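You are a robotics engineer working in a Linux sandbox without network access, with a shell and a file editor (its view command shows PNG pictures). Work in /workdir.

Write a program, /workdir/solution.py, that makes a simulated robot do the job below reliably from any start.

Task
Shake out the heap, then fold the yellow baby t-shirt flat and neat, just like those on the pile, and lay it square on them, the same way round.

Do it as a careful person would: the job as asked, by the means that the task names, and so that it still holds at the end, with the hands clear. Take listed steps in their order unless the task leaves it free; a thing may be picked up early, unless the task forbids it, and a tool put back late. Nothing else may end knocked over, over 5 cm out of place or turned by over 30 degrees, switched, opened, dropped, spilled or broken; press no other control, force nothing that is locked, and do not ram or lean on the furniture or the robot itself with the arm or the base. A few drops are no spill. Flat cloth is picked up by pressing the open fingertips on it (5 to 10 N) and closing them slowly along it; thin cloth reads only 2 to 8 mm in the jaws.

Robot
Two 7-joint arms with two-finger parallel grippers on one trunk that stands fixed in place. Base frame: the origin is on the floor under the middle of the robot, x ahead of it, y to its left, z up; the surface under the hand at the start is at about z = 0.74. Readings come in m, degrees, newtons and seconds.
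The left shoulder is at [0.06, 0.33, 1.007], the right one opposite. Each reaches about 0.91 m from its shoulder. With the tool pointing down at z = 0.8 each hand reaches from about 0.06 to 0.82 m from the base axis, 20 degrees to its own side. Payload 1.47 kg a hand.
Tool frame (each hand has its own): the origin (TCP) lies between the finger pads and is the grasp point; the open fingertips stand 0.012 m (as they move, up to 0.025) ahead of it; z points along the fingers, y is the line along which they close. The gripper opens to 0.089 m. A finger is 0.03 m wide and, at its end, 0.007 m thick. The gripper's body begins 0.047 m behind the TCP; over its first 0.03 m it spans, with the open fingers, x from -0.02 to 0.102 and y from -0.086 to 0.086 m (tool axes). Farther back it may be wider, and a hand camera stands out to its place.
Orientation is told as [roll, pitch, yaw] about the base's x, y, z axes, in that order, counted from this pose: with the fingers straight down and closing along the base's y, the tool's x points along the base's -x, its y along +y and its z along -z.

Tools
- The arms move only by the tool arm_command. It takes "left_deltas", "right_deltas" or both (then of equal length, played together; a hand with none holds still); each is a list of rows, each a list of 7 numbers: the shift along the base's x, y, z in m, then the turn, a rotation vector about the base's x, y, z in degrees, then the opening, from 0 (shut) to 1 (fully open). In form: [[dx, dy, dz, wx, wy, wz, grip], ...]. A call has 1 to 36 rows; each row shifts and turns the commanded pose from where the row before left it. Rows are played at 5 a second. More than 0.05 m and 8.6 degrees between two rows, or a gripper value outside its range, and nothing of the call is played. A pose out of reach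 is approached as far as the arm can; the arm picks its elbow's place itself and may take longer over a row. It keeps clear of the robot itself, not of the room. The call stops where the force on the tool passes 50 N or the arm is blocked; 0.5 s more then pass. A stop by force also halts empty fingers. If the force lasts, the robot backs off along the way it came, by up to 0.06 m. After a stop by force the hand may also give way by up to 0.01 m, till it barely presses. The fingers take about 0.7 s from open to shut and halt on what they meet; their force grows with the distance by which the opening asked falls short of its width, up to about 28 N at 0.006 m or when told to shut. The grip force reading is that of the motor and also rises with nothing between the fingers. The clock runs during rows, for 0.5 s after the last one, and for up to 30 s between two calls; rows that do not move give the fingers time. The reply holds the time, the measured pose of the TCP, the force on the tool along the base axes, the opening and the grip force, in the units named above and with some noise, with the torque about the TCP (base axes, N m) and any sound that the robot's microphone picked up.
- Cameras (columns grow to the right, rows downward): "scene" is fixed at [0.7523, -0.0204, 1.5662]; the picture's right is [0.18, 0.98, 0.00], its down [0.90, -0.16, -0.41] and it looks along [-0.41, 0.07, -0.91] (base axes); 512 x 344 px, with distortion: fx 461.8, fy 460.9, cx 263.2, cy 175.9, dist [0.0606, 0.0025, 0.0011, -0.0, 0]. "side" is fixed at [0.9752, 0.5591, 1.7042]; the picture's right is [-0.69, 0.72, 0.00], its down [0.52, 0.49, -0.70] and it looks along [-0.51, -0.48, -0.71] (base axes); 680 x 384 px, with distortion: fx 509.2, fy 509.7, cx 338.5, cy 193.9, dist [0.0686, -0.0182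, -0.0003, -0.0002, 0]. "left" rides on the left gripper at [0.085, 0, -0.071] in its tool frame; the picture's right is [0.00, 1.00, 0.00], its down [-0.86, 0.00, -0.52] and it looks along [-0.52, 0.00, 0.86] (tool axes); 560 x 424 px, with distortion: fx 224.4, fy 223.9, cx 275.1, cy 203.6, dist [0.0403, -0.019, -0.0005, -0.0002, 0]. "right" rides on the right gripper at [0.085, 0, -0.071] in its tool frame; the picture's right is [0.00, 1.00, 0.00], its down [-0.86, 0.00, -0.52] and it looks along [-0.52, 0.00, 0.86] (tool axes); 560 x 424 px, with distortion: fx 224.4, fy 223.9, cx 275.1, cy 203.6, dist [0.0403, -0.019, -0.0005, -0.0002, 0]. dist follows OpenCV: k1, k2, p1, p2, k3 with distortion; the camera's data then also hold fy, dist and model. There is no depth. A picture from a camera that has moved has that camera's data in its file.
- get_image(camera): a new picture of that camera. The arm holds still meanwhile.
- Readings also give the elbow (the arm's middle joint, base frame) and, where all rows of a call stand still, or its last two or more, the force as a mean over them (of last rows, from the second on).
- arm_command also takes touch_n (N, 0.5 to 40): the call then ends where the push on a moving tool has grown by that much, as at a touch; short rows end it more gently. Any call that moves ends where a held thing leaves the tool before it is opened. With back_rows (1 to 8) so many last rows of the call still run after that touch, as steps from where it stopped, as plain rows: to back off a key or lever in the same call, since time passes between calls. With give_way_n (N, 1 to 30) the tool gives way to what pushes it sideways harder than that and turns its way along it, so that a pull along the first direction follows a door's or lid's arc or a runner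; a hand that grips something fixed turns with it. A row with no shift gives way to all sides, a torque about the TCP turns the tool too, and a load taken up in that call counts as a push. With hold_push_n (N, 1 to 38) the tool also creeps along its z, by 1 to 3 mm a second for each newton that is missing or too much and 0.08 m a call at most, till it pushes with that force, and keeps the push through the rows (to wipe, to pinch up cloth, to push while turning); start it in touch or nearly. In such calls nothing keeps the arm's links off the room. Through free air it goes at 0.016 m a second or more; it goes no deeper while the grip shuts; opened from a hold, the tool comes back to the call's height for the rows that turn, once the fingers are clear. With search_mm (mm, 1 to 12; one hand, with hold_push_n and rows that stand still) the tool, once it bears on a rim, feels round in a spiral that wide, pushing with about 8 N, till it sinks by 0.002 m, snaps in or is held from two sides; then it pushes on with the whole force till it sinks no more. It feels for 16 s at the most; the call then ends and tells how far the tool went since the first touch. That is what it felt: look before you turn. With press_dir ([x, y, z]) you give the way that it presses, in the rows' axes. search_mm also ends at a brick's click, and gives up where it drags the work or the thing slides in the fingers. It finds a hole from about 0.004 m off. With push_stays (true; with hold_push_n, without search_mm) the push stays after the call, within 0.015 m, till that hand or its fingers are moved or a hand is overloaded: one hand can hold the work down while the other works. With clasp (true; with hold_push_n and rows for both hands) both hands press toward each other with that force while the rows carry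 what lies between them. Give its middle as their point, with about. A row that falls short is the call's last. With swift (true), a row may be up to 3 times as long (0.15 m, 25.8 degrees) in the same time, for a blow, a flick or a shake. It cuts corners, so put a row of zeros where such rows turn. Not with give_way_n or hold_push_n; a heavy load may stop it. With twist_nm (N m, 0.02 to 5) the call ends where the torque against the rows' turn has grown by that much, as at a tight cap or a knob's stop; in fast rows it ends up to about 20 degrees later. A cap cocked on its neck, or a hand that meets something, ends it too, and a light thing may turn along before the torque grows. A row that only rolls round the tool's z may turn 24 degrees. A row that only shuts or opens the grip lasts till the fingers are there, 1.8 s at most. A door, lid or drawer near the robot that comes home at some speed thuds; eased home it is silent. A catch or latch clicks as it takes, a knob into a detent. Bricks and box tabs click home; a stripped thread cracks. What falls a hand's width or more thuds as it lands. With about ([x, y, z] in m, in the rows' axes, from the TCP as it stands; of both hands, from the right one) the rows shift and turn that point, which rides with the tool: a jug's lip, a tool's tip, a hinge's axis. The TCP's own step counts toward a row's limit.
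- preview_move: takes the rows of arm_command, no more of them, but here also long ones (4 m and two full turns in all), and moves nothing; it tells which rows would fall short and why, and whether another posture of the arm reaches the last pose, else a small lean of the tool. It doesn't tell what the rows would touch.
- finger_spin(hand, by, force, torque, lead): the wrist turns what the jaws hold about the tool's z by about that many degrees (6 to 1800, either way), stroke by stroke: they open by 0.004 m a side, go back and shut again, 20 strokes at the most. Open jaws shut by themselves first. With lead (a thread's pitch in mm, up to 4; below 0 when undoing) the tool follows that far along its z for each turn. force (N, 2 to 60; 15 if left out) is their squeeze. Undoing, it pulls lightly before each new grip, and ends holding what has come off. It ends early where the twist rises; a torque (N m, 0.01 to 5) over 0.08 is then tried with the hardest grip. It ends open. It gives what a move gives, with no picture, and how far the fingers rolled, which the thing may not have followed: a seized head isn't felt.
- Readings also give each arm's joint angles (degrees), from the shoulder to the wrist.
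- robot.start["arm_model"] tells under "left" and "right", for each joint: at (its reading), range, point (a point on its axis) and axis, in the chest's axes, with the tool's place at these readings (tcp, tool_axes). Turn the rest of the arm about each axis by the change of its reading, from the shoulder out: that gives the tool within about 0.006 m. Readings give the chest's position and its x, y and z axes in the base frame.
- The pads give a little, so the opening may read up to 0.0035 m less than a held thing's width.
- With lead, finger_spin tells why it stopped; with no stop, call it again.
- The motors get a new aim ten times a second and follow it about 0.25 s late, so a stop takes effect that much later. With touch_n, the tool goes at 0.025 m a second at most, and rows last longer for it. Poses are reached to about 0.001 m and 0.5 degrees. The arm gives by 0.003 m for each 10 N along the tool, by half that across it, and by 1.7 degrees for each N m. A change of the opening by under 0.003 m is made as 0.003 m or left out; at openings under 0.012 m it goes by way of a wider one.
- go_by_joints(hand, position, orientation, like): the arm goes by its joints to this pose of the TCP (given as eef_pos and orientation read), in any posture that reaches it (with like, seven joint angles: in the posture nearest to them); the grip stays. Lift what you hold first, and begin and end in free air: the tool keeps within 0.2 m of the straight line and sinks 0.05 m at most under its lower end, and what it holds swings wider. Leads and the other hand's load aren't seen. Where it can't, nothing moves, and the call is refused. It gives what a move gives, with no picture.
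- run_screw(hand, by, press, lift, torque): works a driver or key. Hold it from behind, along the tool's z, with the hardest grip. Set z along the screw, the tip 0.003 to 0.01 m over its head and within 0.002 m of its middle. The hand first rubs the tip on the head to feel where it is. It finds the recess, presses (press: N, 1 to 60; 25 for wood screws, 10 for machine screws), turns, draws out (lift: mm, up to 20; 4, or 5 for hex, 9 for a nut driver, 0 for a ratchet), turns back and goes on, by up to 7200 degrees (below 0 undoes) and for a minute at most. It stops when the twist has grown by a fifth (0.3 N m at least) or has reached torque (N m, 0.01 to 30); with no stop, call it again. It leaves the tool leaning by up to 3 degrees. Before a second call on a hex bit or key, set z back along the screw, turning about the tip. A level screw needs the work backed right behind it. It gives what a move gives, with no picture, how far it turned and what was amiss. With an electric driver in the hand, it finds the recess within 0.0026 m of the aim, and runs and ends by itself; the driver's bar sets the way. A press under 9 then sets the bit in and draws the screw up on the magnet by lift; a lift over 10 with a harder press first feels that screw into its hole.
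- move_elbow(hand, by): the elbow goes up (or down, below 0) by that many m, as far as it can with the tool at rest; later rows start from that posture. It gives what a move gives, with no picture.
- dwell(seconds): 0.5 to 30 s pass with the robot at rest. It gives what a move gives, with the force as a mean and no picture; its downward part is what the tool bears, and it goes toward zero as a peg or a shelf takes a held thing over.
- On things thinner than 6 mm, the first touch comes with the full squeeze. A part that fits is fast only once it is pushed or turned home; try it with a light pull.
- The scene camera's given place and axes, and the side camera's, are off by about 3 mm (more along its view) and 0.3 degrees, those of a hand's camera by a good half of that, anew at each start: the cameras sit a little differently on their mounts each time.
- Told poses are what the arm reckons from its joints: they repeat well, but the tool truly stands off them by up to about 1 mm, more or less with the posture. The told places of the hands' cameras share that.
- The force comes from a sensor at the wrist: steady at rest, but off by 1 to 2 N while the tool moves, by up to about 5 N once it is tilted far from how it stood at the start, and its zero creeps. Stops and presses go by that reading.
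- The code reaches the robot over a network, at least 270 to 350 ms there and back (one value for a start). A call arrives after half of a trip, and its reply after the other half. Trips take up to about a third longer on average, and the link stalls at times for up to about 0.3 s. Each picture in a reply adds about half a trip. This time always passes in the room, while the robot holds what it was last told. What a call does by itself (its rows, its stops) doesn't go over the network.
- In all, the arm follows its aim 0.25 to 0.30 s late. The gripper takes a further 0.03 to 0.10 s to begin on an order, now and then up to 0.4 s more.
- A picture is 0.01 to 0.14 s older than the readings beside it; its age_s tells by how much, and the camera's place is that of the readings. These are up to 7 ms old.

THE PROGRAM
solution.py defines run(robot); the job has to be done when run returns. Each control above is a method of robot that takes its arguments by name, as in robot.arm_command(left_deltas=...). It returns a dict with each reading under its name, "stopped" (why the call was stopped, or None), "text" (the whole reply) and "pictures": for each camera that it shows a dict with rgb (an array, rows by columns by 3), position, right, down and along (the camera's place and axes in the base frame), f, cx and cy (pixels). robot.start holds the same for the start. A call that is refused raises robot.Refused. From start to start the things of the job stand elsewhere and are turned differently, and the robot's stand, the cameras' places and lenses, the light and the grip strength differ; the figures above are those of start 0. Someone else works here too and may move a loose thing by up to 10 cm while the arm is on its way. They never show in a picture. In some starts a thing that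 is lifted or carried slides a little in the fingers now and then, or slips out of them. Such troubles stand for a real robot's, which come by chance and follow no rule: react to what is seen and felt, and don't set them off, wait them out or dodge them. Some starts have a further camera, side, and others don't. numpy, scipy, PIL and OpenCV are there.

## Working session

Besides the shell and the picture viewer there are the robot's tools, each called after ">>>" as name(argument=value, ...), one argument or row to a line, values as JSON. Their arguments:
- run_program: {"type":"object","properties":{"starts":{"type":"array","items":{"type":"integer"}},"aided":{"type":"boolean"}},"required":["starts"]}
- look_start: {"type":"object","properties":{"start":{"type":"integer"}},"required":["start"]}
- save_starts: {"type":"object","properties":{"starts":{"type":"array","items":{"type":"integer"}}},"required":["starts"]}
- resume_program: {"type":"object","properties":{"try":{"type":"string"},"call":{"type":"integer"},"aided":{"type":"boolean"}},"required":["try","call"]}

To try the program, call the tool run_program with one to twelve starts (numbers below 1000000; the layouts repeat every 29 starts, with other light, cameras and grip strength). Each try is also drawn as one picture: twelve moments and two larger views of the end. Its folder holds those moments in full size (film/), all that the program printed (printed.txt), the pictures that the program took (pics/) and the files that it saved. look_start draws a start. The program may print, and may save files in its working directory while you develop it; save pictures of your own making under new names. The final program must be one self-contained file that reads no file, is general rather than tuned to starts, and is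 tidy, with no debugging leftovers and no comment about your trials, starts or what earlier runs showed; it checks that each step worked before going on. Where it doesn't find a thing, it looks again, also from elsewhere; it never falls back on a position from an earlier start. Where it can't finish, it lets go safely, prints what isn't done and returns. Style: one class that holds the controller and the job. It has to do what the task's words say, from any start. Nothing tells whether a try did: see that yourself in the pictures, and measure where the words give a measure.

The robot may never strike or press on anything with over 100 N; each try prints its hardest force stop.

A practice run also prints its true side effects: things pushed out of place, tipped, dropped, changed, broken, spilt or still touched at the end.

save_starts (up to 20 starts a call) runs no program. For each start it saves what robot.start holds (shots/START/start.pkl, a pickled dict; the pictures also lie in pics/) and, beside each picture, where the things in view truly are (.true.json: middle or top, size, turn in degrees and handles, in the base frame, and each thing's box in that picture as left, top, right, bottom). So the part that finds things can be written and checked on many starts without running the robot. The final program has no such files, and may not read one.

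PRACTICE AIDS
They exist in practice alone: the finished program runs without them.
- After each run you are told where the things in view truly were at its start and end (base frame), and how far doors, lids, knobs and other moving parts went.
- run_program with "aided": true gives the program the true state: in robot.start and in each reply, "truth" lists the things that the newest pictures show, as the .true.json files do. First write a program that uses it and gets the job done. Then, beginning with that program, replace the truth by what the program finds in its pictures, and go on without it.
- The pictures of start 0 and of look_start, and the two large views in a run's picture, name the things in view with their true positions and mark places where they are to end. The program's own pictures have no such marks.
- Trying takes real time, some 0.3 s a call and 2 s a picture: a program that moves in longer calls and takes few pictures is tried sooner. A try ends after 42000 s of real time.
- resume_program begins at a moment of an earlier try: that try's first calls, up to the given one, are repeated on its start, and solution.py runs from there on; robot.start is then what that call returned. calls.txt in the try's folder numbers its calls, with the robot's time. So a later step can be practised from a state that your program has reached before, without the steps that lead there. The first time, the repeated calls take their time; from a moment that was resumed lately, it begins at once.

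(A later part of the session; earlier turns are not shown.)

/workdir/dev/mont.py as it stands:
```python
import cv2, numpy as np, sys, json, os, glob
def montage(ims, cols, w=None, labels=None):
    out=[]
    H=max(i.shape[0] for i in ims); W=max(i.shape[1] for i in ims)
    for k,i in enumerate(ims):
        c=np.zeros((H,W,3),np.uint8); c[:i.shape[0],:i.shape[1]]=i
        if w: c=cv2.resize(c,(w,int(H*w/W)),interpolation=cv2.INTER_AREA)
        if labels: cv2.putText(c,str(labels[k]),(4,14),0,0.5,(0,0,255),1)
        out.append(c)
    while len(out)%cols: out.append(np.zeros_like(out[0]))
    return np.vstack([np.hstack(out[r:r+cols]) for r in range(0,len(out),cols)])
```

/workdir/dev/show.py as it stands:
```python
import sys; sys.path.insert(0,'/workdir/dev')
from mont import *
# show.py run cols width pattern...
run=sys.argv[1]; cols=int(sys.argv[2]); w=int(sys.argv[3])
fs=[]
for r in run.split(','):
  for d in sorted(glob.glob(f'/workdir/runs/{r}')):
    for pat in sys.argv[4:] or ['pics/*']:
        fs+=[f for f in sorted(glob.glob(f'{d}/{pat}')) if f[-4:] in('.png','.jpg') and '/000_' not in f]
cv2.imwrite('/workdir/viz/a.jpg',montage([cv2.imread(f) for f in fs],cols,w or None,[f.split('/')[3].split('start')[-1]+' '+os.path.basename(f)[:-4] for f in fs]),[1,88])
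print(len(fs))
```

```bash
cd /workdir; sed -n 286,600p dev/core.py
```

```text
            options += [after(out, timing) for out in timings({hand: self.parking(hand) for hand in SIDE})
                        for timing in timings(ways)]
        margins = []
        for option in options:
            gaps = self.clearance(option)
            margins.append(gaps.min())
            if gaps.min() > min(0.03, gaps[0] - 0.002, gaps[-1] - 0.002):
                break
        return options[np.argmax(margins)]

    def travel(self, ways, step=0.10):
        """Move through free air; an empty arm that falls short, or has wound up its shoulder, changes its posture."""
        self.move(self.in_turn(ways), step)
        for hand in sorted(ways, key=lambda hand: -SIDE[hand] * (self.goal[hand][1] - self.spot[1])):
            apart = np.linalg.norm(self.goal[hand][:3] - self.position(OTHER[hand])) > 0.3
            unwind = self.wound_up(hand) and self.position(hand)[2] > 0.95
            if hand not in self.holding and apart and (unwind or self.shortfall(hand) > 0.03):
                self.change_posture(hand, self.goal[hand])

    def row(self, start, end):
        turn = Rotation.from_matrix(self.axes(end[3], end[4:6]) @ self.axes(start[3], start[4:6]).T)
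        return np.r_[end[:3] - start[:3], turn.as_rotvec(degrees=True), np.clip(end[6], 0, 1)].tolist()

    def check_hold(self):
        for hand in self.holding:
            if self.state[hand + "_finger_gap"] < HELD_GAP:
                raise RuntimeError(f"the {hand} hand holds no cloth")

    def parking(self, hand):
        """Waypoints up and out to the hand's own side."""
        here = self.position(hand)
        there = np.array([0.38, self.spot[1] * 0.5 + 0.45 * SIDE[hand], 1.02])
        way = [dict(at=[*here[:2], 0.90])] if here[2] < 0.86 else []
        return way + [dict(at=there, yaw=225 * SIDE[hand], tilt=(0, 0))]

    def pinch_poses(self, hand, point, line, gap, top, either_way):
        """Poses just over a point with both fingertips level and the jaws about square to a line, easiest first."""
        options = []
        for skew in (0, 12, -12, 25, -25):
            for turned in (0, 180) if either_way else (0,):
                camera_side = self.heading(self.angle(line) + skew + turned)
                yaw = self.yaw_for(hand, point, camera_side)
                for lean in range(-18, 55, 6):
                    tilt = self.lean(camera_side, lean)
                    along = self.axes(0, tilt)[:, 2]
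                    tips = np.array([*point, top + 0.015 * np.linalg.norm(along[:2])]) - 0.002 * along
                    stretch = max(self.stretch(hand, tips + depth * along, along) for depth in (-0.04, 0.005))
                    if abs(yaw - self.mid_yaw(hand, point)) < 157 and stretch < 0.642:
                        options.append((lean ** 2 + 3 * skew ** 2 + 2 * turned,
                                        np.array([*(tips - FINGERTIP * along), yaw, *tilt, gap / FULL_GAP])))
        return sorted(options, key=lambda option: option[0])

    def plan_pinch(self, grasps, top=CLOTH_Z, either_way=True):
        """How awkward grasps (hand -> point, side for the camera, opening) are, and the easiest poses for them."""
        choices = []
        for hand, (point, line, gap) in grasps.items():
            for normal, offset in self.edges:
                point = point - normal * max(0, point @ normal + 0.008 - offset)
            choices.append([(cost, pose, self.balls(pose)) for cost, pose in self.pinch_poses(hand, point, line, gap, top, either_way)])
        for choice in sorted(itertools.product(*choices), key=lambda choice: sum(option[0] for option in choice)):
            costs, poses, balls = zip(*choice)
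            if len(balls) == 1 or (self.gap_between(*balls) > 0.008 and np.linalg.norm(balls[0][-1] - balls[1][-1]) > 0.19):
                return sum(costs), dict(zip(grasps, poses))
        return np.inf, None

    def pinch(self, grasps, top=CLOTH_Z, drift=(0, 0), either_way=True):
        """Press the open fingertips on the cloth and close them along it, drifting so that one finger stays put."""
        _, poses = self.plan_pinch(grasps, top, either_way)
        if poses is None:
            raise RuntimeError("the hands cannot get at the cloth")
        over = {hand: self.parking(hand) for hand in SIDE if hand not in self.holding}
        for hand, pose in poses.items():
            over[hand] = [dict(at=pose[:3] - 0.07 * self.axes(0, pose[4:6])[:, 2], yaw=pose[3], tilt=pose[4:6], grip=pose[6])]
        self.travel(over)
        self.move({hand: [dict(at=pose[:3], yaw=pose[3], tilt=pose[4:6], grip=pose[6], rows=4)] for hand, pose in poses.items()})
        if max(map(self.shortfall, grasps)) > 0.015:
            raise RuntimeError("the cloth is out of reach")
        self.move({hand: [dict(rows=3), dict(grip=0.016 / FULL_GAP, by=[*np.multiply(drift, gap / 2 - 0.006), 0], rows=4),
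                          dict(grip=0.0)] for hand, (_, _, gap) in grasps.items()}, hold_push_n=7.0)
        self.holding |= set(grasps)
        self.check_hold()

    def release(self, hands, gap, away=(0, 0)):
        """Open the jaws and draw the fingers out of the cloth."""
        self.holding -= set(hands)
        inwards = 0.012 * np.sign(0.45 - np.mean([self.position(hand)[0] for hand in hands]))
        self.move({hand: [dict(grip=gap / FULL_GAP, rows=2), dict(by=[*away, 0.02], rows=2), dict(by=[inwards, 0, 0.06], rows=2)]
                   for hand in hands})

    def hold_edge(self, middle, height, heading, slant, width, near="left"):
        """A waypoint with the hands on the corners of an edge, and how awkward it is. The fingers slant towards
        the heading as nearly as reach allows; the near hand leans away to leave room for the other arm."""
        way, far = self.heading(heading), OTHER[near]
        across = self.left_of(way)
        lean, roll = np.meshgrid(np.arange(-15, 58, 3), np.arange(-60, 71, 2), indexing="ij")
        forwards, sideways = np.cos(np.radians(lean)) * np.sin(np.radians(roll)), np.sin(np.radians(lean))
        along = np.dstack([forwards[..., None] * way - sideways[..., None] * across, -np.sqrt(1 - forwards ** 2 - sideways ** 2)])
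        tips = {hand: np.array([*(middle + across * side * width / 2), height]) for hand, side in ((near, 1), (far, -1))}
        cost = {hand: (roll - slant) ** 2 + 0.7 * lean ** 2 + 1e6 * self.strain(hand, tips[hand], along) for hand in tips}
        beside_far_arm = SIDE[near] * self.left_of(self.unit((tips[far] - SHOULDER[far])[:2]))
        cost[near] += 3e5 * (0.15 - (tips[near] - 0.272 * along - SHOULDER[far])[..., :2] @ beside_far_arm).clip(0) ** 2
        too_close = lean[:, :1] < lean[:, 0] + np.interp(width, [0.13, 0.21, 0.24], [30, 0, -9])
        both = cost[near].min(axis=1)[:, None] + cost[far].min(axis=1) + 1e9 * too_close
        rows = np.unravel_index(both.argmin(), both.shape)
        return {hand: self.aim(hand, tips[hand], along[row, cost[hand][row].argmin()], -across)
                for hand, row in zip(tips, rows)}, both.min()

    def edge_grasps(self, middle, up, width, gap, near="left"):
        """Grasps on the two corners of an edge that runs across the shirt."""
        far = self.left_of(up)
        return {near: (middle - far * width / 2, far, gap), OTHER[near]: (middle + far * width / 2, far, gap)}

    def move_both(self, waypoints, **options):
        return self.move({hand: [point[hand] for point in waypoints] for hand in SIDE}, **options)

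    # ------------------------------------------------------------------ vision

    @staticmethod
    def pixels(picture, points):
        offset = points - picture["position"]
        depth = np.maximum(offset @ picture["along"], 1e-3)
        x, y = offset @ picture["right"] / depth, offset @ picture["down"] / depth
        k1, k2, p1, p2, k3 = picture.get("dist", np.zeros(5))
        r2 = np.minimum(x * x + y * y, 3.0)
        scale = 1 + r2 * (k1 + r2 * (k2 + r2 * k3))
        u = x * scale + 2 * p1 * x * y + p2 * (r2 + 2 * x * x)
        v = y * scale + p1 * (r2 + 2 * y * y) + 2 * p2 * x * y
        return picture["f"] * u + picture["cx"], picture.get("fy", picture["f"]) * v + picture["cy"]

    def top_view(self, picture, height=CLOTH_Z):
        """Sort what a hand camera shows above its fingertips by colour, on a level plane."""
        rgb = picture["rgb"][:int(picture["cy"] + 0.11 * picture["f"])]
        logs = np.log(cv2.GaussianBlur(rgb.astype(np.float32), (0, 0), 0.7) + 6)
        colour = np.dstack([logs[..., 0] - logs[..., 1], logs[..., 1] - logs[..., 2], logs[..., 1]])
        greys = colour[(abs(colour[..., 0]) < 0.25) & (abs(colour[..., 1]) < 0.25) & (colour[..., 2] > 4.2)]
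        if len(greys) < 500:
            raise RuntimeError("the table is not in the picture")
        for radius in (0.12, 0.06, 0.04):
            grey = np.median(greys, axis=0)
            greys = greys[np.linalg.norm((greys - grey)[:, :2], axis=1) < radius]
        u, v = self.pixels(picture, np.dstack([GRID, np.full(GRID.shape[:2], height)]))
        seen = (u > 1) & (u < rgb.shape[1] - 2) & (v > 1) & (v < rgb.shape[0] - 2)
        flat = cv2.remap(colour - grey, u.astype(np.float32), v.astype(np.float32), cv2.INTER_LINEAR)
        red, yellow, light = np.moveaxis(flat, 2, 0)
        cloth = seen & (yellow > 0.19) & (red < 0.38 * yellow) & (light > -1.3)
        cloth = ndimage.binary_opening(cloth, iterations=1)
        pink = seen & (red > 0.16) & (red > 1.1 * yellow) & ndimage.binary_dilation(cloth, iterations=12)
        cloth = ndimage.binary_fill_holes(ndimage.binary_closing(cloth | pink, iterations=2))
        return dict(eye=np.array(picture["position"]), seen=seen, cloth=cloth, red=red, yellow=yellow, light=light,
                    table=seen & (np.hypot(red, yellow) < 0.08) & (light > -0.6),
                    wood=seen & ~cloth & (red > 0.07) & (red > 0.42 * yellow),
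                    pink=pink)

    def look(self, hand, point, height, camera_side=(1.0, 0.0), lean=14):
        """Bring a hand's camera over a point, the other hand out of the way, and take a picture."""
        yaw, tilt = self.yaw_for(hand, point, camera_side), self.lean(np.array(camera_side), lean)
        at = np.array([*point, TABLE_Z + height]) - self.axes(yaw, tilt) @ CAMERA_AT
        ways = {hand: [dict(at=at, yaw=yaw, tilt=tilt, grip=1.0)]}
        if OTHER[hand] not in self.holding:
            ways[OTHER[hand]] = self.parking(OTHER[hand])
        self.travel({name: way + [dict(rows=1)] for name, way in ways.items()})
        return self.picture(hand)

    def picture(self, hand):
        return self.robot.get_image(camera=hand)["pictures"][hand]

    @staticmethod
    def blobs(mask, least_area):
        labels, count = ndimage.label(mask)
        areas = np.bincount(labels.ravel())[1:] * CELL ** 2
        return [labels == index + 1 for index in np.argsort(-areas) if areas[index] >= least_area]

    @staticmethod
    def sample(field, points):
        return ndimage.map_coordinates(field, np.moveaxis((points - GRID_ORIGIN) / CELL, -1, 0), order=1, mode="nearest")

    @staticmethod
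    def distance_field(mask):
        """Distance from the outline: negative inside, positive outside."""
        outside = ndimage.distance_transform_edt(~mask) - 0.5
        inside = ndimage.distance_transform_edt(mask) - 0.5
        return CELL * np.where(mask, -inside, outside)

    @staticmethod
    def along_line(corners, spacing=0.01):
        corners = np.asarray(corners, float)
        return np.vstack([np.linspace(a, b, max(2, int(np.linalg.norm(b - a) / spacing)), endpoint=False)
                          for a, b in zip(corners, corners[1:])] + [corners[-1:]])

    def nearer_hand(self, point):
        return min(SIDE, key=lambda hand: np.linalg.norm(point - SHOULDER[hand][:2]))

    # ------------------------------------------------------------------ survey

    def find_pile(self, view):
        """The yellow thing that has a rim of wood all round it."""
        for blob in self.blobs(view["cloth"], 0.012):
            rim = ndimage.binary_dilation(blob, iterations=5) & ~blob & view["seen"]
            if view["wood"][rim].mean() > 0.4 and view["pink"][blob].any():
                return blob
        return None

    def find_print(self, view, cloth):
        """Where the pink flower is, and the way to the collar: the blue flower is on its left."""
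        inner = ndimage.binary_erosion(cloth, iterations=6)
        blue = GRID[inner & (view["yellow"] < 0.15) & (view["red"] < 0.1)]
        pink = GRID[inner & view["pink"]]
        if len(blue) == 0 or len(pink) == 0:
            return None
        return np.median(pink, axis=0), self.left_of(np.median(pink, axis=0) - np.median(blue, axis=0))

    def measure_pile(self, near):
        """Look straight down on the pile: its board, middle, heading and size."""
        for _ in range(3):
            picture = self.look(self.nearer_hand(near), near, 0.42)
            view = self.top_view(picture, TABLE_Z + 0.04)
            pile = self.find_pile(view)
            if pile is None:
                return False
            last, near = near, GRID[pile].mean(axis=0)
            if np.linalg.norm(near - last) < 0.035:
                break
        low = self.top_view(picture, TABLE_Z + 0.009)
        stacks = self.blobs(ndimage.binary_opening(low["seen"] & ~low["table"], iterations=3), 0.02)
        if not stacks:
            return False
        stack = max(stacks, key=lambda blob: (blob & pile).sum())
        self.board = cv2.boxPoints(cv2.minAreaRect(GRID[stack].astype(np.float32) * 1000)) / 1000
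        flowers = self.find_print(view, pile)
        if flowers is None:
            return False
        rough = flowers[1]
        up = max((self.unit(self.board[i] - self.board[i - 1]) for i in range(4)), key=lambda d: d @ rough)
        axes = np.array([up, self.left_of(up)])
        low_ends, high_ends = np.percentile(GRID[pile] @ axes.T, [0.3, 99.7], axis=0)
        self.pile = np.array([*((low_ends + high_ends) / 2 @ axes), self.angle(up)])
        self.pile_size = high_ends - low_ends
        return True

    def locate_board(self, picture):
        """The pile's frame in which the board's outline best parts wood from table, and how well it does."""
        view = self.top_view(picture, TABLE_Z + 0.009)
        rings = [(ndimage.gaussian_filter(view[name].astype(np.float32), 1.5), scale)
                 for name, scale in (("cloth", 0.5), ("wood", 0.95), ("table", 1.03))]
        outline = self.along_line(self.in_frame(self.pile, np.vstack([self.board, self.board[:1]])), 0.012)

        def best(frame, shifts, turns):
            shifts = np.stack(np.meshgrid(shifts, shifts), axis=-1).reshape(-1, 1, 2)
            trials = []
            for turn in turns:
                cloth, wood, table = (self.sample(field, shifts + self.on_shirt(frame + [0, 0, turn], outline * scale))
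                                      for field, scale in rings)
                fit = (wood * table).mean(axis=1) * cloth.mean(axis=1)
                trials.append((fit.max(), frame + [*shifts[fit.argmax(), 0], turn]))
            return max(trials, key=lambda trial: trial[0])

        _, frame = best(self.pile, np.arange(-0.115, 0.116, 0.005), range(-30, 31, 3))
        return best(frame, np.arange(-0.005, 0.0051, 0.001), np.arange(-3, 3.1, 0.5))

    def follow_pile(self, picture, least=0.0):
        """Take note if the board has moved since the pile was measured."""
        fit, frame = self.locate_board(picture)
        board = self.on_shirt(frame, self.in_frame(self.pile, self.board))
        if fit > 0.2 and np.linalg.norm(board - self.board, axis=1).max() > least:
            self.pile, self.board = frame, board

    def find_edges(self, views):
        """The table's straight edges, as (outward normal, offset)."""
        border, normals = [], []
        for view in views:
            top = view["table"] | ndimage.binary_dilation(view["cloth"], iterations=6) | (self.room(GRID)[1] < 0.02)
            top = ndimage.binary_opening(ndimage.binary_closing(top, iterations=2), iterations=4)
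            line = top & ~ndimage.binary_erosion(top) & ndimage.binary_erosion(view["seen"], iterations=8)
            slope = np.dstack(np.gradient(ndimage.gaussian_filter(top.astype(float), 3)))[line]
            border.append(GRID[line])
            normals.append(-slope / np.linalg.norm(slope, axis=1, keepdims=True).clip(1e-9))
        border, normals = np.vstack(border), np.vstack(normals)

        def best_line(degrees):
            normal = self.heading(degrees)
            facing = (normals @ normal > 0.95) & ((border - self.pile[:2]) @ normal > 0.08)
            offsets = np.sort(border[facing] @ normal)
            support = np.searchsorted(offsets, offsets + 0.005) - np.arange(len(offsets))
            return (support.max(), normal, offsets[support.argmax()] + 0.003) if len(offsets) else (0, normal, 0)

        lines = max(([best_line(turn + quarter) for quarter in (0, 90, 180, 270)] for turn in np.arange(-45, 45, 0.5)),
                    key=lambda four: sum(line[0] for line in four))
        self.ahead = lines[0][1]
        self.edges = [(normal, offset) for support, normal, offset in lines if support * CELL > 0.12]

    def room(self, points):
        """How far points lie from the table's edges, and from the board."""
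        edge = np.min([offset - points @ normal for normal, offset in self.edges] + [np.ones(points.shape[:-1])], axis=0)
        middle = self.board.mean(axis=0)
        sides = [(self.board[i] + self.board[i - 1]) / 2 - middle for i in range(2)]
        beyond = np.stack([abs((points - middle) @ self.unit(side)) - np.linalg.norm(side) for side in sides], -1)
        return edge, np.linalg.norm(beyond.clip(0), axis=-1) + beyond.max(axis=-1).clip(None, 0)

    def choose_spot(self):
        """The middle of the place, between the table's edge and the board, where the shirt has most room."""
        across = self.left_of(self.ahead)
        depth = max([0.52] + [0.225 - offset for normal, offset in self.edges if normal @ self.ahead < -0.9])
        spots = depth * self.ahead + np.arange(-0.3, 0.3, 0.005)[:, None] * across
        area = np.array([a * self.ahead + b * across for a in np.linspace(-0.15, 0.15, 7)
                         for b in np.linspace(-0.18, 0.18, 9)])
        edge, board = self.room(spots[:, None] + area)
        clearance = np.minimum(edge.min(axis=1) + 0.015, board.min(axis=1)).clip(None, 0.05)
        self.spot = spots[(clearance - 0.1 * abs(spots[:, 1])).argmax()]

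    def survey(self):
        views = []
        for point in ([0.50, -0.15], [0.50, -0.35], [0.35, -0.15], [0.50, 0.25]):
            point = np.array(point)
            views.append(self.top_view(self.look(self.nearer_hand(point), point, 0.48)))
            pile = self.find_pile(views[-1])
```

```bash
cd /workdir; sed -n 600,835p dev/core.py
```

```text
            pile = self.find_pile(views[-1])
            if pile is not None and self.measure_pile(GRID[pile].mean(axis=0) * 0.92 + point * 0.08):
                break
        else:
            raise RuntimeError("the pile was not found")
        point = np.array([0.39, self.pile[1] + 0.4])
        views.append(self.top_view(self.look(self.nearer_hand(point), point, 0.48)))
        self.find_edges(views)
        self.choose_spot()

    def shirt_in(self, view):
        """The largest yellow thing that is not the pile."""
        at_pile_top = GRID + (view["eye"][:2] - GRID) * (PILE_Z - CLOTH_Z) / (view["eye"][2] - CLOTH_Z)
        loose = view["cloth"] & (self.room(GRID)[1] > -0.008) & (self.room(at_pile_top)[1] > -0.008)
        blobs = self.blobs(ndimage.binary_opening(loose, iterations=2), 0.004)
        if not blobs:
            return None
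        return loose & ndimage.binary_dilation(blobs[0], iterations=4)

    def find_shirt(self):
        """Look until the whole shirt is in view; returns its mask, or None, and the view."""
        point, height = self.spot - 0.02 * self.ahead, 0.48
        elsewhere = [self.spot + shift for shift in ([0, 0.2], [0.15, 0], [-0.1, 0], [0, -0.2])]
        for attempt in range(6):
            view = self.top_view(self.look(self.nearer_hand(point), point, height))
            shirt = self.shirt_in(view)
            if shirt is None:
                point, height = elsewhere[attempt % 4], 0.5
                continue
            if view["seen"][ndimage.binary_dilation(shirt, iterations=4)].all() or attempt >= 2:
                return shirt, view
            point, height = (GRID[shirt].min(axis=0) + GRID[shirt].max(axis=0)) / 2, min(height + 0.05, 0.52)
        return None, view

    # --------------------------------------------------------------- unfolding

    def misfit(self, field, frame, corners):
        """Signed distances of a line of the flat shirt from the outline that is seen."""
        return self.sample(field, self.on_shirt(frame, self.along_line(corners)))

    def fit_hem(self, field):
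        """The frame in which the shirt's lower part best fits the outline, and the mean misfit."""
        lower = [(0.13, 0.128), HEM, (0.0, -HEM[1]), (0.13, -0.128)]
        line = self.along_line(lower)
        inner = np.array([(u, v) for u in (0.03, 0.08, 0.13) for v in (-0.1, -0.05, 0, 0.05, 0.1)])
        outer = np.array([(u, v) for u in (0.0, 0.015, 0.03, 0.05) for v in (-0.15, 0.15)])
        border = GRID[(field > -CELL) & (field < 0)][::2]
        trials = []
        for degrees in range(0, 360, 4):
            turned = [self.on_shirt(np.array([0, 0, degrees]), points) for points in (line, inner, outer)]
            on, within, beside = [self.sample(field, border[:, None] + points) for points in turned]
            cost = sum(miss.clip(0, 0.025).mean(axis=1) for miss in (abs(on), within + 0.01, 0.01 - beside))
            trials.append((cost.min(), *border[cost.argmin()], degrees))
        frame = optimize.least_squares(lambda frame: self.misfit(field, frame, lower), min(trials)[1:],
                                       loss="soft_l1", f_scale=0.003, x_scale=[0.01, 0.01, 3]).x
        return frame, abs(self.misfit(field, frame, lower)).mean()

    def rim(self, shirt):
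        """The points of the outline, and how blunt it is at each: 0.25 at a square corner, 0.5 along a straight edge."""
        points = GRID[shirt & ~ndimage.binary_erosion(shirt)]
        return points, self.sample(ndimage.gaussian_filter(shirt.astype(float), 0.022 / CELL), points).clip(0.25)

    def grasp_at(self, shirt, end, direction=0):
        """A grasp just inside a point of the outline: where, which way the cloth's end points, and the opening."""
        points = GRID[shirt]
        outwards = self.unit(end - points[np.linalg.norm(points - end, axis=1) < 0.05].mean(axis=0))
        return end - 0.019 * outwards, self.unit(outwards + direction), 0.052

    def tip(self, shirt, direction, sharpness=0.05):
        """A grasp on the outermost end of the cloth in a direction, with a liking for sharp corners."""
        rim, bluntness = self.rim(shirt)
        return self.grasp_at(shirt, rim[(rim @ direction - sharpness * bluntness).argmax()], direction)

    def shake(self, direction=(0, 0)):
        """Jerk the hanging cloth down and up, flapping it along a direction."""
        jerk = np.array([*np.multiply(direction, 0.06), -0.08])
        self.move({hand: [dict(by=jerk), {}, dict(by=-jerk), {}] * 2 + [{}] for hand in self.holding}, step=0.15)

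    def hang_and_trail(self, hand):
        """Shake the cloth out from one hand, then trail it over the table towards that hand's side."""
        side = self.left_of(self.ahead) * SIDE[hand]
        start = self.spot - 0.12 * side
        here = self.position(hand)
        top = np.array([*self.spot, TABLE_Z + 0.54])
        self.travel({hand: [dict(at=[*(here[:2] + self.spot) / 2, TABLE_Z + 0.25], tilt="reach"),
                            dict(at=top, tilt="reach", yaw=self.yaw_for(hand, top, side))],
                     OTHER[hand]: self.parking(OTHER[hand])[-1:]}, step=0.07)
        self.shake()
        self.move({hand: [dict(at=[*start, TABLE_Z + 0.46], tilt="reach"), {},
                          dict(at=[*(start + 0.17 * side), TABLE_Z + 0.27], tilt="reach"),
                          dict(at=[*(start + 0.35 * side), TABLE_Z + 0.15], tilt=(0, 0))]})

    def take_far_end(self, hand, sharpness):
        """With the free hand, pinch the end of the cloth that trails farthest from the holding one."""
        side = self.left_of(self.ahead) * SIDE[hand]
        for _ in range(2):
            shirt = self.shirt_in(self.top_view(self.look(hand, self.spot + 0.08 * side, 0.34, side, 4)))
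            if shirt is not None:
                return self.pinch({hand: self.tip(shirt, side, sharpness)})
            self.move({OTHER[hand]: [dict(by=[*0.03 * side, -0.07])]})
        raise RuntimeError("the trailing cloth was not found")

    def pull_taut(self, widest):
        """Part the hands until the cloth between them is taut; returns how wide it is then held."""
        span = self.fingertips("left") - self.fingertips("right")
        stretch = np.clip((widest - np.linalg.norm(span)) / 2, 0.002, 0.11)
        self.move({hand: [dict(by=self.unit(span) * side * stretch)] for hand, side in SIDE.items()}, touch_n=1.8)
        self.move({hand: [dict(by=self.unit(span) * side * -0.003)] for hand, side in SIDE.items()})
        return np.linalg.norm(self.fingertips("left") - self.fingertips("right"))

    def spread(self):
        """Lift the shirt by the two ends that are held, stretch it, shake it and draw it out towards the robot."""
        left, right = self.fingertips("left")[:2], self.fingertips("right")[:2]
        width, across = max(np.linalg.norm(left - right) - 0.02, 0.2), self.left_of(self.ahead)
        turn = (self.angle(across) - self.angle(left - right) + 180) % 360 - 180

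        def held_at(middle, height, askew=0):
            half = self.heading(self.angle(across) - askew) * width / 2
            return {hand: dict(tips=np.array([*(middle + side * half), TABLE_Z + height]), tilt="reach")
                    for hand, side in SIDE.items()}

        way = [held_at((left + right) / 2 * rest + (self.spot - 0.04 * self.ahead) * (1 - rest), height, askew * turn)
               for rest, height, askew in ((0.5, 0.15, 0.9), (0.15, 0.30, 0.45), (0, 0.44, 0))]
        for hand, side in SIDE.items():
            now, yaw = self.pose(hand)[3], self.yaw_for(hand, way[-1][hand]["tips"], across * side)
            yaw -= 180 * side * ((yaw - now - turn) * side > 120)
            way[1][hand]["yaw"], way[2][hand]["yaw"] = now + 0.55 * (yaw - now), yaw
        self.move_both(way, step=0.06)
        width = self.pull_taut(0.45)
        self.shake(-self.ahead)
        self.move_both([held_at(self.spot + depth * self.ahead, height) for depth, height in
                        ((0.14, 0.275), (0.14, 0.275), (0.015, 0.125), (-0.09, 0.03), (-0.13, 0.014))])
        self.release(SIDE, 0.03, -0.015 * self.ahead)

    def lay_by_hem(self, seen):
        """Shake the shirt from the corners of its hem and draw it out flat. Turned to the left it keeps its face,
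        turned to the right it comes to lie on the other; where that turn is too far, it is first laid straight."""
        frame, straight = seen["frame"], self.angle(self.ahead)
        if seen["face_up"] and frame[2] < 225:
            near, last = "right", straight + 90
        else:
            near, last = "left", straight + (20 if seen["face_up"] else 86)
        facing = 90 - 90 * SIDE[near]
        first = facing + frame[2] - 180
        middle = self.spot - [np.clip(0.25 * self.spot[1], 0.02, 0.05), np.clip(0.4 * self.spot[1], -0.015, self.room(self.spot)[1] - 0.19)]
        hem, width = self.on_shirt(frame, (0.014, 0)), 0.216
        self.pinch(self.edge_grasps(hem, -self.heading(first), width, 0.045, near), either_way=False)

        aloft, way = self.spot - 0.04 * self.ahead, self.heading(last)
        self.move_both([self.hold_edge(hem * rest + aloft * (1 - rest), TABLE_Z + height, facing + askew * (first - facing), 0,
                                       width - 0.005, near)[0]
                        for rest, height, askew in ((0.5, 0.15, 0.9), (0.15, 0.30, 0.45), (0, 0.42, 0))], step=0.06)
        width = self.pull_taut(0.25)
        self.shake(way)
        start, end = middle - 0.18 * way, middle + 0.15 * way
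        places = [(aloft + share * (start - aloft), 0.42 - 0.05 * share, facing + share * (last - facing), 0)
                  for share in (0.25, 0.5, 0.75, 1)]
        places += [(start, 0.345, last, 0), (start + 0.16 * way, 0.16, last, 0), (end - 0.03 * way, 0.03, last, -25), (end, 0.014, last, -25)]
        self.move_both([self.hold_edge(place, TABLE_Z + height, heading, slant, width, near)[0]
                        for place, height, heading, slant in places])
        self.release(SIDE, 0.03, 0.015 * way)

    def pair(self, first, second):
        """Give each of two grasps to the hand on its side."""
        if (first[0] - second[0]) @ self.left_of(self.ahead) < 0:
            first, second = second, first
        return {"left": first, "right": second}

    def pick_up(self, shirt, turn):
        """Pinch an outer end of the heap; if none shows beside the board, the shirt lies on the pile."""
        if shirt is None:
            self.pinch({"right": (self.pile[:2] + 0.03 * self.heading(turn), self.ahead, 0.055)}, PILE_Z + 0.02)
            hand = "right"
        else:
            points = GRID[shirt]
            outermost = points[np.linalg.norm(points - points.mean(axis=0), axis=1).argmax()]
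            tips = [self.tip(shirt, self.heading(self.angle(outermost - points.mean(axis=0)) + turn + more))
                    for more in range(0, 360, 45)]
            grasp = max(tips, key=lambda tip: min(*self.room(tip[0]), 0.035))
            hand = self.nearer_hand(grasp[0])
            self.pinch({hand: grasp})
        self.move({hand: [dict(by=[0, 0, 0.12], tilt="reach")]})

    def shake_out(self, passes):
        """Pass the shirt from hand to hand by its farthest end, which leads to its two cuffs."""
        hand, = self.holding
        for to_go in reversed(range(passes)):
            self.hang_and_trail(hand)
            self.take_far_end(OTHER[hand], 0.3 if to_go else 0.1)
            if to_go:
                self.release([hand], 0.07)
            hand = OTHER[hand]

    def find_cuffs(self, shirt):
        """A shirt spread by a cuff and a corner of its hem may show its other cuff: grasps on the two cuffs, or None."""
        across = self.left_of(self.ahead)
        ends = [self.tip(shirt, self.unit(across * side - 0.4 * self.ahead)) for side in (1, -1)]
        rim, bluntness = self.rim(shirt)
        detour = sum(np.linalg.norm(rim - end[0], axis=1) for end in ends)
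        free = self.grasp_at(shirt, rim[(detour + 0.5 * rim @ self.ahead - 0.3 * bluntness).argmax()])
        distances = [np.linalg.norm(end[0] - free[0]) for end in ends]
        if min(distances) < 0.08 or max(distances) < 0.27:
            return None
        return self.pair(free, ends[np.argmax(distances)])

    def shows_lines(self, view, field, frame):
        """Whether thin dark lines cross the middle of the shirt."""
        strip = self.on_shirt(frame, np.stack(np.mgrid[0.05:0.27:CELL, -0.024:0.024:CELL], axis=-1))
        light = self.sample(view["light"], strip)
        lines = (ndimage.grey_closing(light, 5) - light) * (self.sample(field, strip) < -0.006)
        return np.median(lines.max(axis=0)) > 0.06

    def read_shirt(self, shirt, view):
        """Fit the flat shirt to what is seen: its frame, how far its outline is off, and whether it lies face up.
        If its top has flopped over, a shirt that lies face up shows its lettering or its nape, but no flower."""
        field = self.distance_field(shirt)
        frame, hem = self.fit_hem(field)
        parts = [np.array(part) * [1, side] for part in ([SEAM_TOP, COLLAR, NAPE], [(0.17, ARMPIT[1]), HEM, (0, 0)]) for side in (1, -1)]

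        def misfits(frame, count=4):
            return np.concatenate([self.misfit(field, frame, part) for part in parts[:count]])

        if abs(misfits(frame, 2)).mean() < 0.015:
            frame = optimize.least_squares(misfits, frame, loss="soft_l1", f_scale=0.003, x_scale=[0.01, 0.01, 3]).x
        frame[2] %= 360
        neck, flower = abs(misfits(frame, 2)).mean(), (view["pink"] & shirt).sum() * CELL ** 2
        face_up = flower > 1e-4 if neck < 0.04 else flower < 3e-4 and self.shows_lines(view, field, frame)
        return dict(shirt=shirt, frame=frame, hem=hem, neck=neck, body=abs(misfits(frame)).mean(), face_up=face_up)

    def next_step(self, seen, steps):
        """What to do with the shirt as it lies, after the steps taken since it was last a heap."""
        heading = seen["frame"][2]
        if seen["body"] < 0.0045 and seen["neck"] < 0.007 and not seen["face_up"] and 180 < heading < 290:
            return "fold"
        hem_at_hand = 130 < heading < 290 and steps.count("hem") < (3 if seen["neck"] < 0.02 else 2)
        if hem_at_hand and seen["hem"] < (0.006 if seen["neck"] < 0.02 else 0.0045):
```

>>> run_program(
  starts=[0,2,4,7,11,12,14,19,21,25,27,28],
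  aided=true,
)

```text
start 0: the program ran to its end; ended at 418 s after 144 calls; force stops 0; side effects: none; picture: runs/022_start0/film.png
truly, at the start (base frame, m): yellow baby t-shirt middle [0.56, 0.079, 0.771], its own corners (two of the hem, then the upper outer ends) [[0.609, 0.112, 0.742], [0.566, 0.102, 0.742], [0.474, 0.12, 0.744], [0.593, -0.021, 0.741]], the middle of its top edge [0.482, 0.028, 0.75], 25% lying open; folded baby t-shirt middle [0.553, -0.278, 0.779], turned -87.0 degrees; folded baby t-shirt middle [0.561, -0.276, 0.759], turned -89.0 degrees; display board middle [0.559, -0.273, 0.744], turned -88.0 degrees
truly, at the end (base frame, m): yellow baby t-shirt middle [0.541, -0.271, 0.806], its own corners (two of the hem, then the upper outer ends) [[0.597, -0.213, 0.797], [0.597, -0.32, 0.793], [0.547, -0.272, 0.799], [0.542, -0.224, 0.801]], the middle of its top edge [0.635, -0.26, 0.792], 29% lying open; folded baby t-shirt middle [0.549, -0.273, 0.779], turned -84.0 degrees; folded baby t-shirt middle [0.557, -0.269, 0.759], turned -87.0 degrees; display board middle [0.554, -0.268, 0.744], turned -85.0 degrees

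start 2: the program ran to its end; ended at 300 s after 106 calls; force stops 0; side effects: none; picture: runs/022_start2/film.png
truly, at the start (base frame, m): yellow baby t-shirt middle [0.556, 0.06, 0.762], its own corners (two of the hem, then the upper outer ends) [[0.587, 0.105, 0.742], [0.612, 0.042, 0.742], [0.58, 0.01, 0.741], [0.497, 0.145, 0.741]], the middle of its top edge [0.56, 0.031, 0.77], 28% lying open; folded baby t-shirt middle [0.459, -0.311, 0.779], turned -121.0 degrees; folded baby t-shirt middle [0.466, -0.315, 0.759], turned -123.0 degrees; display board middle [0.466, -0.309, 0.744], turned -122.0 degrees
truly, at the end (base frame, m): yellow baby t-shirt middle [0.457, -0.303, 0.805], its own corners (two of the hem, then the upper outer ends) [[0.521, -0.291, 0.798], [0.476, -0.386, 0.798], [0.431, -0.341, 0.798], [0.491, -0.256, 0.804]], the middle of its top edge [0.536, -0.36, 0.788], 29% lying open; folded baby t-shirt middle [0.459, -0.311, 0.779], turned -121.0 degrees; folded baby t-shirt middle [0.466, -0.315, 0.759], turned -123.0 degrees; display board middle [0.466, -0.309, 0.744], turned -122.0 degrees

start 4: the program ran to its end; ended at 287 s after 102 calls; force stops 0; side effects: none; picture: runs/022_start4/film.png
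truly, at the start (base frame, m): yellow baby t-shirt middle [0.447, 0.057, 0.762], its own corners (two of the hem, then the upper outer ends) [[0.469, 0.106, 0.742], [0.505, 0.05, 0.742], [0.48, 0.012, 0.741], [0.373, 0.129, 0.741]], the middle of its top edge [0.457, 0.029, 0.77], 28% lying open; folded baby t-shirt middle [0.48, -0.338, 0.779], turned -60.0 degrees; folded baby t-shirt middle [0.484, -0.325, 0.759], turned -62.0 degrees; display board middle [0.482, -0.331, 0.744], turned -61.0 degrees
truly, at the end (base frame, m): yellow baby t-shirt middle [0.48, -0.335, 0.805], its own corners (two of the hem, then the upper outer ends) [[0.507, -0.257, 0.792], [0.566, -0.381, 0.804], [0.503, -0.374, 0.799], [0.449, -0.275, 0.806]], the middle of its top edge [0.558, -0.285, 0.779], 30% lying open; folded baby t-shirt middle [0.48, -0.338, 0.779], turned -60.0 degrees; folded baby t-shirt middle [0.484, -0.325, 0.759], turned -62.0 degrees; display board middle [0.482, -0.331, 0.744], turned -61.0 degrees

start 7: the program ran to its end; ended at 239 s after 91 calls; force stops 0; side effects: none; picture: runs/022_start7/film.png
truly, at the start (base frame, m): yellow baby t-shirt middle [0.566, 0.022, 0.762], its own corners (two of the hem, then the upper outer ends) [[0.538, -0.024, 0.742], [0.509, 0.036, 0.742], [0.538, 0.071, 0.741], [0.631, -0.057, 0.741]], the middle of its top edge [0.559, 0.051, 0.77], 28% lying open; folded baby t-shirt middle [0.498, -0.354, 0.779], turned -115.0 degrees; folded baby t-shirt middle [0.506, -0.358, 0.759], turned -118.0 degrees; display board middle [0.505, -0.352, 0.744], turned -117.0 degrees
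truly, at the end (base frame, m): yellow baby t-shirt middle [0.493, -0.345, 0.805], its own corners (two of the hem, then the upper outer ends) [[0.58, -0.339, 0.799], [0.513, -0.402, 0.807], [0.503, -0.376, 0.796], [0.504, -0.322, 0.801]], the middle of its top edge [0.584, -0.391, 0.788], 30% lying open; folded baby t-shirt middle [0.498, -0.354, 0.779], turned -115.0 degrees; folded baby t-shirt middle [0.506, -0.358, 0.759], turned -118.0 degrees; display board middle [0.505, -0.352, 0.744], turned -117.0 degrees

start 11: the program ran to its end; ended at 256 s after 97 calls; force stops 0; side effects: none; picture: runs/022_start11/film.png
truly, at the start (base frame, m): yellow baby t-shirt middle [0.533, 0.302, 0.771], its own corners (two of the hem, then the upper outer ends) [[0.582, 0.336, 0.742], [0.539, 0.325, 0.742], [0.447, 0.34, 0.744], [0.57, 0.203, 0.741]], the middle of its top edge [0.458, 0.248, 0.75], 25% lying open; folded baby t-shirt middle [0.523, -0.131, 0.779], turned -84.0 degrees; folded baby t-shirt middle [0.531, -0.129, 0.759], turned -87.0 degrees; display board middle [0.528, -0.126, 0.744], turned -86.0 degrees
truly, at the end (base frame, m): yellow baby t-shirt middle [0.518, -0.128, 0.807], its own corners (two of the hem, then the upper outer ends) [[0.567, -0.065, 0.801], [0.561, -0.176, 0.796], [0.525, -0.142, 0.806], [0.519, -0.072, 0.803]], the middle of its top edge [0.616, -0.121, 0.786], 29% lying open; folded baby t-shirt middle [0.523, -0.131, 0.779], turned -84.0 degrees; folded baby t-shirt middle [0.531, -0.129, 0.759], turned -87.0 degrees; display board middle [0.528, -0.126, 0.744], turned -86.0 degrees

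start 12: the program ran to its end; ended at 254 s after 91 calls; force stops 0; side effects: none; picture: runs/022_start12/film.png
truly, at the start (base frame, m): yellow baby t-shirt middle [0.512, -0.094, 0.762], its own corners (two of the hem, then the upper outer ends) [[0.536, -0.045, 0.742], [0.57, -0.103, 0.742], [0.545, -0.14, 0.741], [0.44, -0.021, 0.741]], the middle of its top edge [0.522, -0.123, 0.77], 28% lying open; folded baby t-shirt middle [0.486, -0.477, 0.779], turned -97.0 degrees; folded baby t-shirt middle [0.495, -0.482, 0.759], turned -100.0 degrees; display board middle [0.492, -0.473, 0.744], turned -98.0 degrees
truly, at the end (base frame, m): yellow baby t-shirt middle [0.47, -0.479, 0.807], its own corners (two of the hem, then the upper outer ends) [[0.539, -0.448, 0.805], [0.482, -0.539, 0.791], [0.518, -0.497, 0.801], [0.483, -0.461, 0.808]], the middle of its top edge [0.562, -0.505, 0.791], 29% lying open; folded baby t-shirt middle [0.486, -0.477, 0.779], turned -97.0 degrees; folded baby t-shirt middle [0.495, -0.482, 0.759], turned -100.0 degrees; display board middle [0.492, -0.473, 0.744], turned -98.0 degrees

start 14: the program ran to its end; ended at 280 s after 106 calls; force stops 0; side effects: none; picture: runs/022_start14/film.png
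truly, at the start (base frame, m): yellow baby t-shirt middle [0.556, 0.092, 0.762], its own corners (two of the hem, then the upper outer ends) [[0.534, 0.042, 0.742], [0.498, 0.098, 0.742], [0.522, 0.136, 0.741], [0.631, 0.021, 0.741]], the middle of its top edge [0.545, 0.12, 0.77], 28% lying open; folded baby t-shirt middle [0.545, -0.331, 0.779], turned -80.0 degrees; folded baby t-shirt middle [0.553, -0.324, 0.759], turned -83.0 degrees; display board middle [0.549, -0.325, 0.744], turned -81.0 degrees
truly, at the end (base frame, m): yellow baby t-shirt middle [0.537, -0.329, 0.806], its own corners (two of the hem, then the upper outer ends) [[0.586, -0.278, 0.803], [0.609, -0.367, 0.796], [0.538, -0.367, 0.805], [0.553, -0.273, 0.807]], the middle of its top edge [0.633, -0.319, 0.79], 28% lying open; folded baby t-shirt middle [0.545, -0.331, 0.779], turned -80.0 degrees; folded baby t-shirt middle [0.553, -0.324, 0.759], turned -83.0 degrees; display board middle [0.549, -0.325, 0.744], turned -81.0 degrees

start 19: the program ran to its end; ended at 301 s after 106 calls; force stops 0; side effects: none; picture: runs/022_start19/film.png
truly, at the start (base frame, m): yellow baby t-shirt middle [0.566, 0.098, 0.762], its own corners (two of the hem, then the upper outer ends) [[0.543, 0.049, 0.742], [0.508, 0.106, 0.742], [0.533, 0.144, 0.741], [0.639, 0.026, 0.741]], the middle of its top edge [0.556, 0.127, 0.77], 28% lying open; folded baby t-shirt middle [0.558, -0.238, 0.779], turned -82.0 degrees; folded baby t-shirt middle [0.566, -0.232, 0.759], turned -85.0 degrees; display board middle [0.562, -0.232, 0.744], turned -83.0 degrees
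truly, at the end (base frame, m): yellow baby t-shirt middle [0.545, -0.236, 0.806], its own corners (two of the hem, then the upper outer ends) [[0.589, -0.182, 0.799], [0.608, -0.278, 0.793], [0.55, -0.277, 0.798], [0.543, -0.185, 0.807]], the middle of its top edge [0.642, -0.222, 0.801], 30% lying open; folded baby t-shirt middle [0.558, -0.238, 0.779], turned -82.0 degrees; folded baby t-shirt middle [0.566, -0.232, 0.759], turned -85.0 degrees; display board middle [0.562, -0.232, 0.744], turned -83.0 degrees

start 21: the program ran to its end; ended at 539 s after 196 calls; force stops 0; side effects: none; picture: runs/022_start21/film.png
truly, at the start (base frame, m): yellow baby t-shirt middle [0.545, 0.001, 0.771], its own corners (two of the hem, then the upper outer ends) [[0.594, 0.034, 0.742], [0.551, 0.024, 0.742], [0.459, 0.04, 0.744], [0.58, -0.099, 0.741]], the middle of its top edge [0.469, -0.052, 0.75], 25% lying open; folded baby t-shirt middle [0.531, -0.412, 0.779], turned -86.0 degrees; folded baby t-shirt middle [0.539, -0.411, 0.759], turned -89.0 degrees; display board middle [0.536, -0.407, 0.744], turned -87.0 degrees
truly, at the end (base frame, m): yellow baby t-shirt middle [0.52, -0.413, 0.805], its own corners (two of the hem, then the upper outer ends) [[0.555, -0.357, 0.796], [0.574, -0.454, 0.795], [0.554, -0.444, 0.804], [0.551, -0.406, 0.807]], the middle of its top edge [0.62, -0.411, 0.79], 31% lying open; folded baby t-shirt middle [0.531, -0.412, 0.779], turned -86.0 degrees; folded baby t-shirt middle [0.539, -0.411, 0.759], turned -89.0 degrees; display board middle [0.536, -0.407, 0.744], turned -87.0 degrees

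start 25: the program ran to its end; ended at 288 s after 103 calls; force stops 0; side effects: none; picture: runs/022_start25/film.png
truly, at the start (base frame, m): yellow baby t-shirt middle [0.549, 0.046, 0.762], its own corners (two of the hem, then the upper outer ends) [[0.574, 0.095, 0.742], [0.607, 0.037, 0.742], [0.581, 0.0, 0.741], [0.479, 0.121, 0.741]], the middle of its top edge [0.558, 0.018, 0.77], 28% lying open; folded baby t-shirt middle [0.518, -0.319, 0.779], turned -54.0 degrees; folded baby t-shirt middle [0.521, -0.311, 0.759], turned -57.0 degrees; display board middle [0.519, -0.312, 0.744], turned -55.0 degrees
truly, at the end (base frame, m): yellow baby t-shirt middle [0.511, -0.328, 0.806], its own corners (two of the hem, then the upper outer ends) [[0.523, -0.254, 0.796], [0.585, -0.334, 0.801], [0.538, -0.36, 0.798], [0.49, -0.284, 0.798]], the middle of its top edge [0.587, -0.27, 0.792], 29% lying open; folded baby t-shirt middle [0.518, -0.319, 0.779], turned -54.0 degrees; folded baby t-shirt middle [0.521, -0.311, 0.759], turned -57.0 degrees; display board middle [0.519, -0.312, 0.744], turned -55.0 degrees

start 27: the program ran to its end; ended at 391 s after 143 calls; force stops 0; side effects: none; picture: runs/022_start27/film.png
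truly, at the start (base frame, m): yellow baby t-shirt middle [0.468, -0.034, 0.771], its own corners (two of the hem, then the upper outer ends) [[0.52, -0.005, 0.742], [0.476, -0.011, 0.742], [0.386, 0.012, 0.744], [0.495, -0.136, 0.741]], the middle of its top edge [0.388, -0.08, 0.75], 25% lying open; folded baby t-shirt middle [0.464, -0.417, 0.779], turned -107.0 degrees; folded baby t-shirt middle [0.473, -0.423, 0.759], turned -110.0 degrees; display board middle [0.471, -0.414, 0.744], turned -108.0 degrees
truly, at the end (base frame, m): yellow baby t-shirt middle [0.46, -0.412, 0.803], its own corners (two of the hem, then the upper outer ends) [[0.54, -0.39, 0.8], [0.49, -0.487, 0.801], [0.481, -0.439, 0.798], [0.51, -0.385, 0.808]], the middle of its top edge [0.551, -0.452, 0.79], 32% lying open; folded baby t-shirt middle [0.464, -0.417, 0.779], turned -107.0 degrees; folded baby t-shirt middle [0.473, -0.423, 0.759], turned -110.0 degrees; display board middle [0.471, -0.414, 0.744], turned -108.0 degrees

start 28: the program ran to its end; ended at 262 s after 96 calls; force stops 0; side effects: none; picture: runs/022_start28/film.png
truly, at the start (base frame, m): yellow baby t-shirt middle [0.563, 0.042, 0.762], its own corners (two of the hem, then the upper outer ends) [[0.536, -0.005, 0.742], [0.506, 0.055, 0.742], [0.534, 0.09, 0.741], [0.63, -0.036, 0.741]], the middle of its top edge [0.556, 0.071, 0.77], 28% lying open; folded baby t-shirt middle [0.557, -0.331, 0.779], turned -86.0 degrees; folded baby t-shirt middle [0.567, -0.325, 0.759], turned -89.0 degrees; display board middle [0.562, -0.326, 0.744], turned -87.0 degrees
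truly, at the end (base frame, m): yellow baby t-shirt middle [0.553, -0.325, 0.806], its own corners (two of the hem, then the upper outer ends) [[0.605, -0.269, 0.796], [0.568, -0.397, 0.8], [0.573, -0.355, 0.807], [0.571, -0.32, 0.81]], the middle of its top edge [0.657, -0.319, 0.784], 32% lying open; folded baby t-shirt middle [0.557, -0.331, 0.779], turned -86.0 degrees; folded baby t-shirt middle [0.567, -0.325, 0.759], turned -89.0 degrees; display board middle [0.562, -0.326, 0.744], turned -87.0 degrees
```

```bash
cd /workdir; cp dev/core.py dev/core_022.py; for d in runs/022_*; do echo $d $(grep -E "STEP|LETGO" $d/log.txt | awk '{printf "%s:%s ", $2,$3}'); grep -E "LETGO|verdict" $d/log.txt; done; python3 dev/show.py '022_*' 4 400 'v*_end.jpg'
```

```text
runs/022_start0 heap:t10 heap:t101 cuffs:t206 hem:t247 fold:t284
    verdict [[-0.002, 0.001], [-0.001, 0.0]] [0.024, 0.004] 19.553
runs/022_start11 heap:t10 hem:t92 fold:t130
    verdict [[-0.004, -0.001], [0.005, 0.003]] [0.035, -0.0] 15.988
runs/022_start12 heap:t13 hem:t96 fold:t135
    verdict [[0.002, 0.01], [-0.003, 0.0]] [0.013, -0.016] 16.958
runs/022_start14 heap:t11 cuffs:t92 hem:t124 fold:t162
    verdict [[-0.004, -0.004], [0.003, -0.0]] [0.026, 0.0] 17.819
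runs/022_start19 heap:t10 cuffs:t101 hem:t136 fold:t173
    verdict [[0.003, -0.002], [-0.0, 0.005]] [0.027, 0.005] 20.082
runs/022_start2 heap:t10 cuffs:t89 hem:t122 fold:t160
    verdict [[-0.005, -0.003], [0.001, 0.003]] [0.031, 0.001] 17.262
runs/022_start21 heap:t13 cuffs:t92 heap:t121 heap:t230 cuffs:t341 hem:t381 fold:t415
    verdict [[0.001, 0.008], [0.004, 0.002]] [0.022, -0.004] 20.289
runs/022_start25 heap:t11 cuffs:t99 hem:t134 fold:t171
    verdict [[0.005, 0.003], [-0.001, -0.007]] [0.023, -0.003] 20.017
runs/022_start27 heap:t12 cuffs:t94 heap:t129 hem:t237 fold:t271
    verdict [[-0.004, 0.01], [0.009, 0.015]] [0.023, -0.002] 18.138
runs/022_start28 heap:t11 hem:t100 fold:t138
    verdict [[-0.006, 0.0], [0.014, 0.009]] [0.03, 0.002] 19.948
runs/022_start4 heap:t13 cuffs:t96 hem:t135 fold:t170
    verdict [[-0.009, 0.011], [0.005, 0.002]] [0.036, 0.006] 19.837
runs/022_start7 heap:t12 hem:t88 fold:t123
    verdict [[-0.002, -0.005], [0.006, 0.009]] [0.023, 0.006] 24.034
12
```

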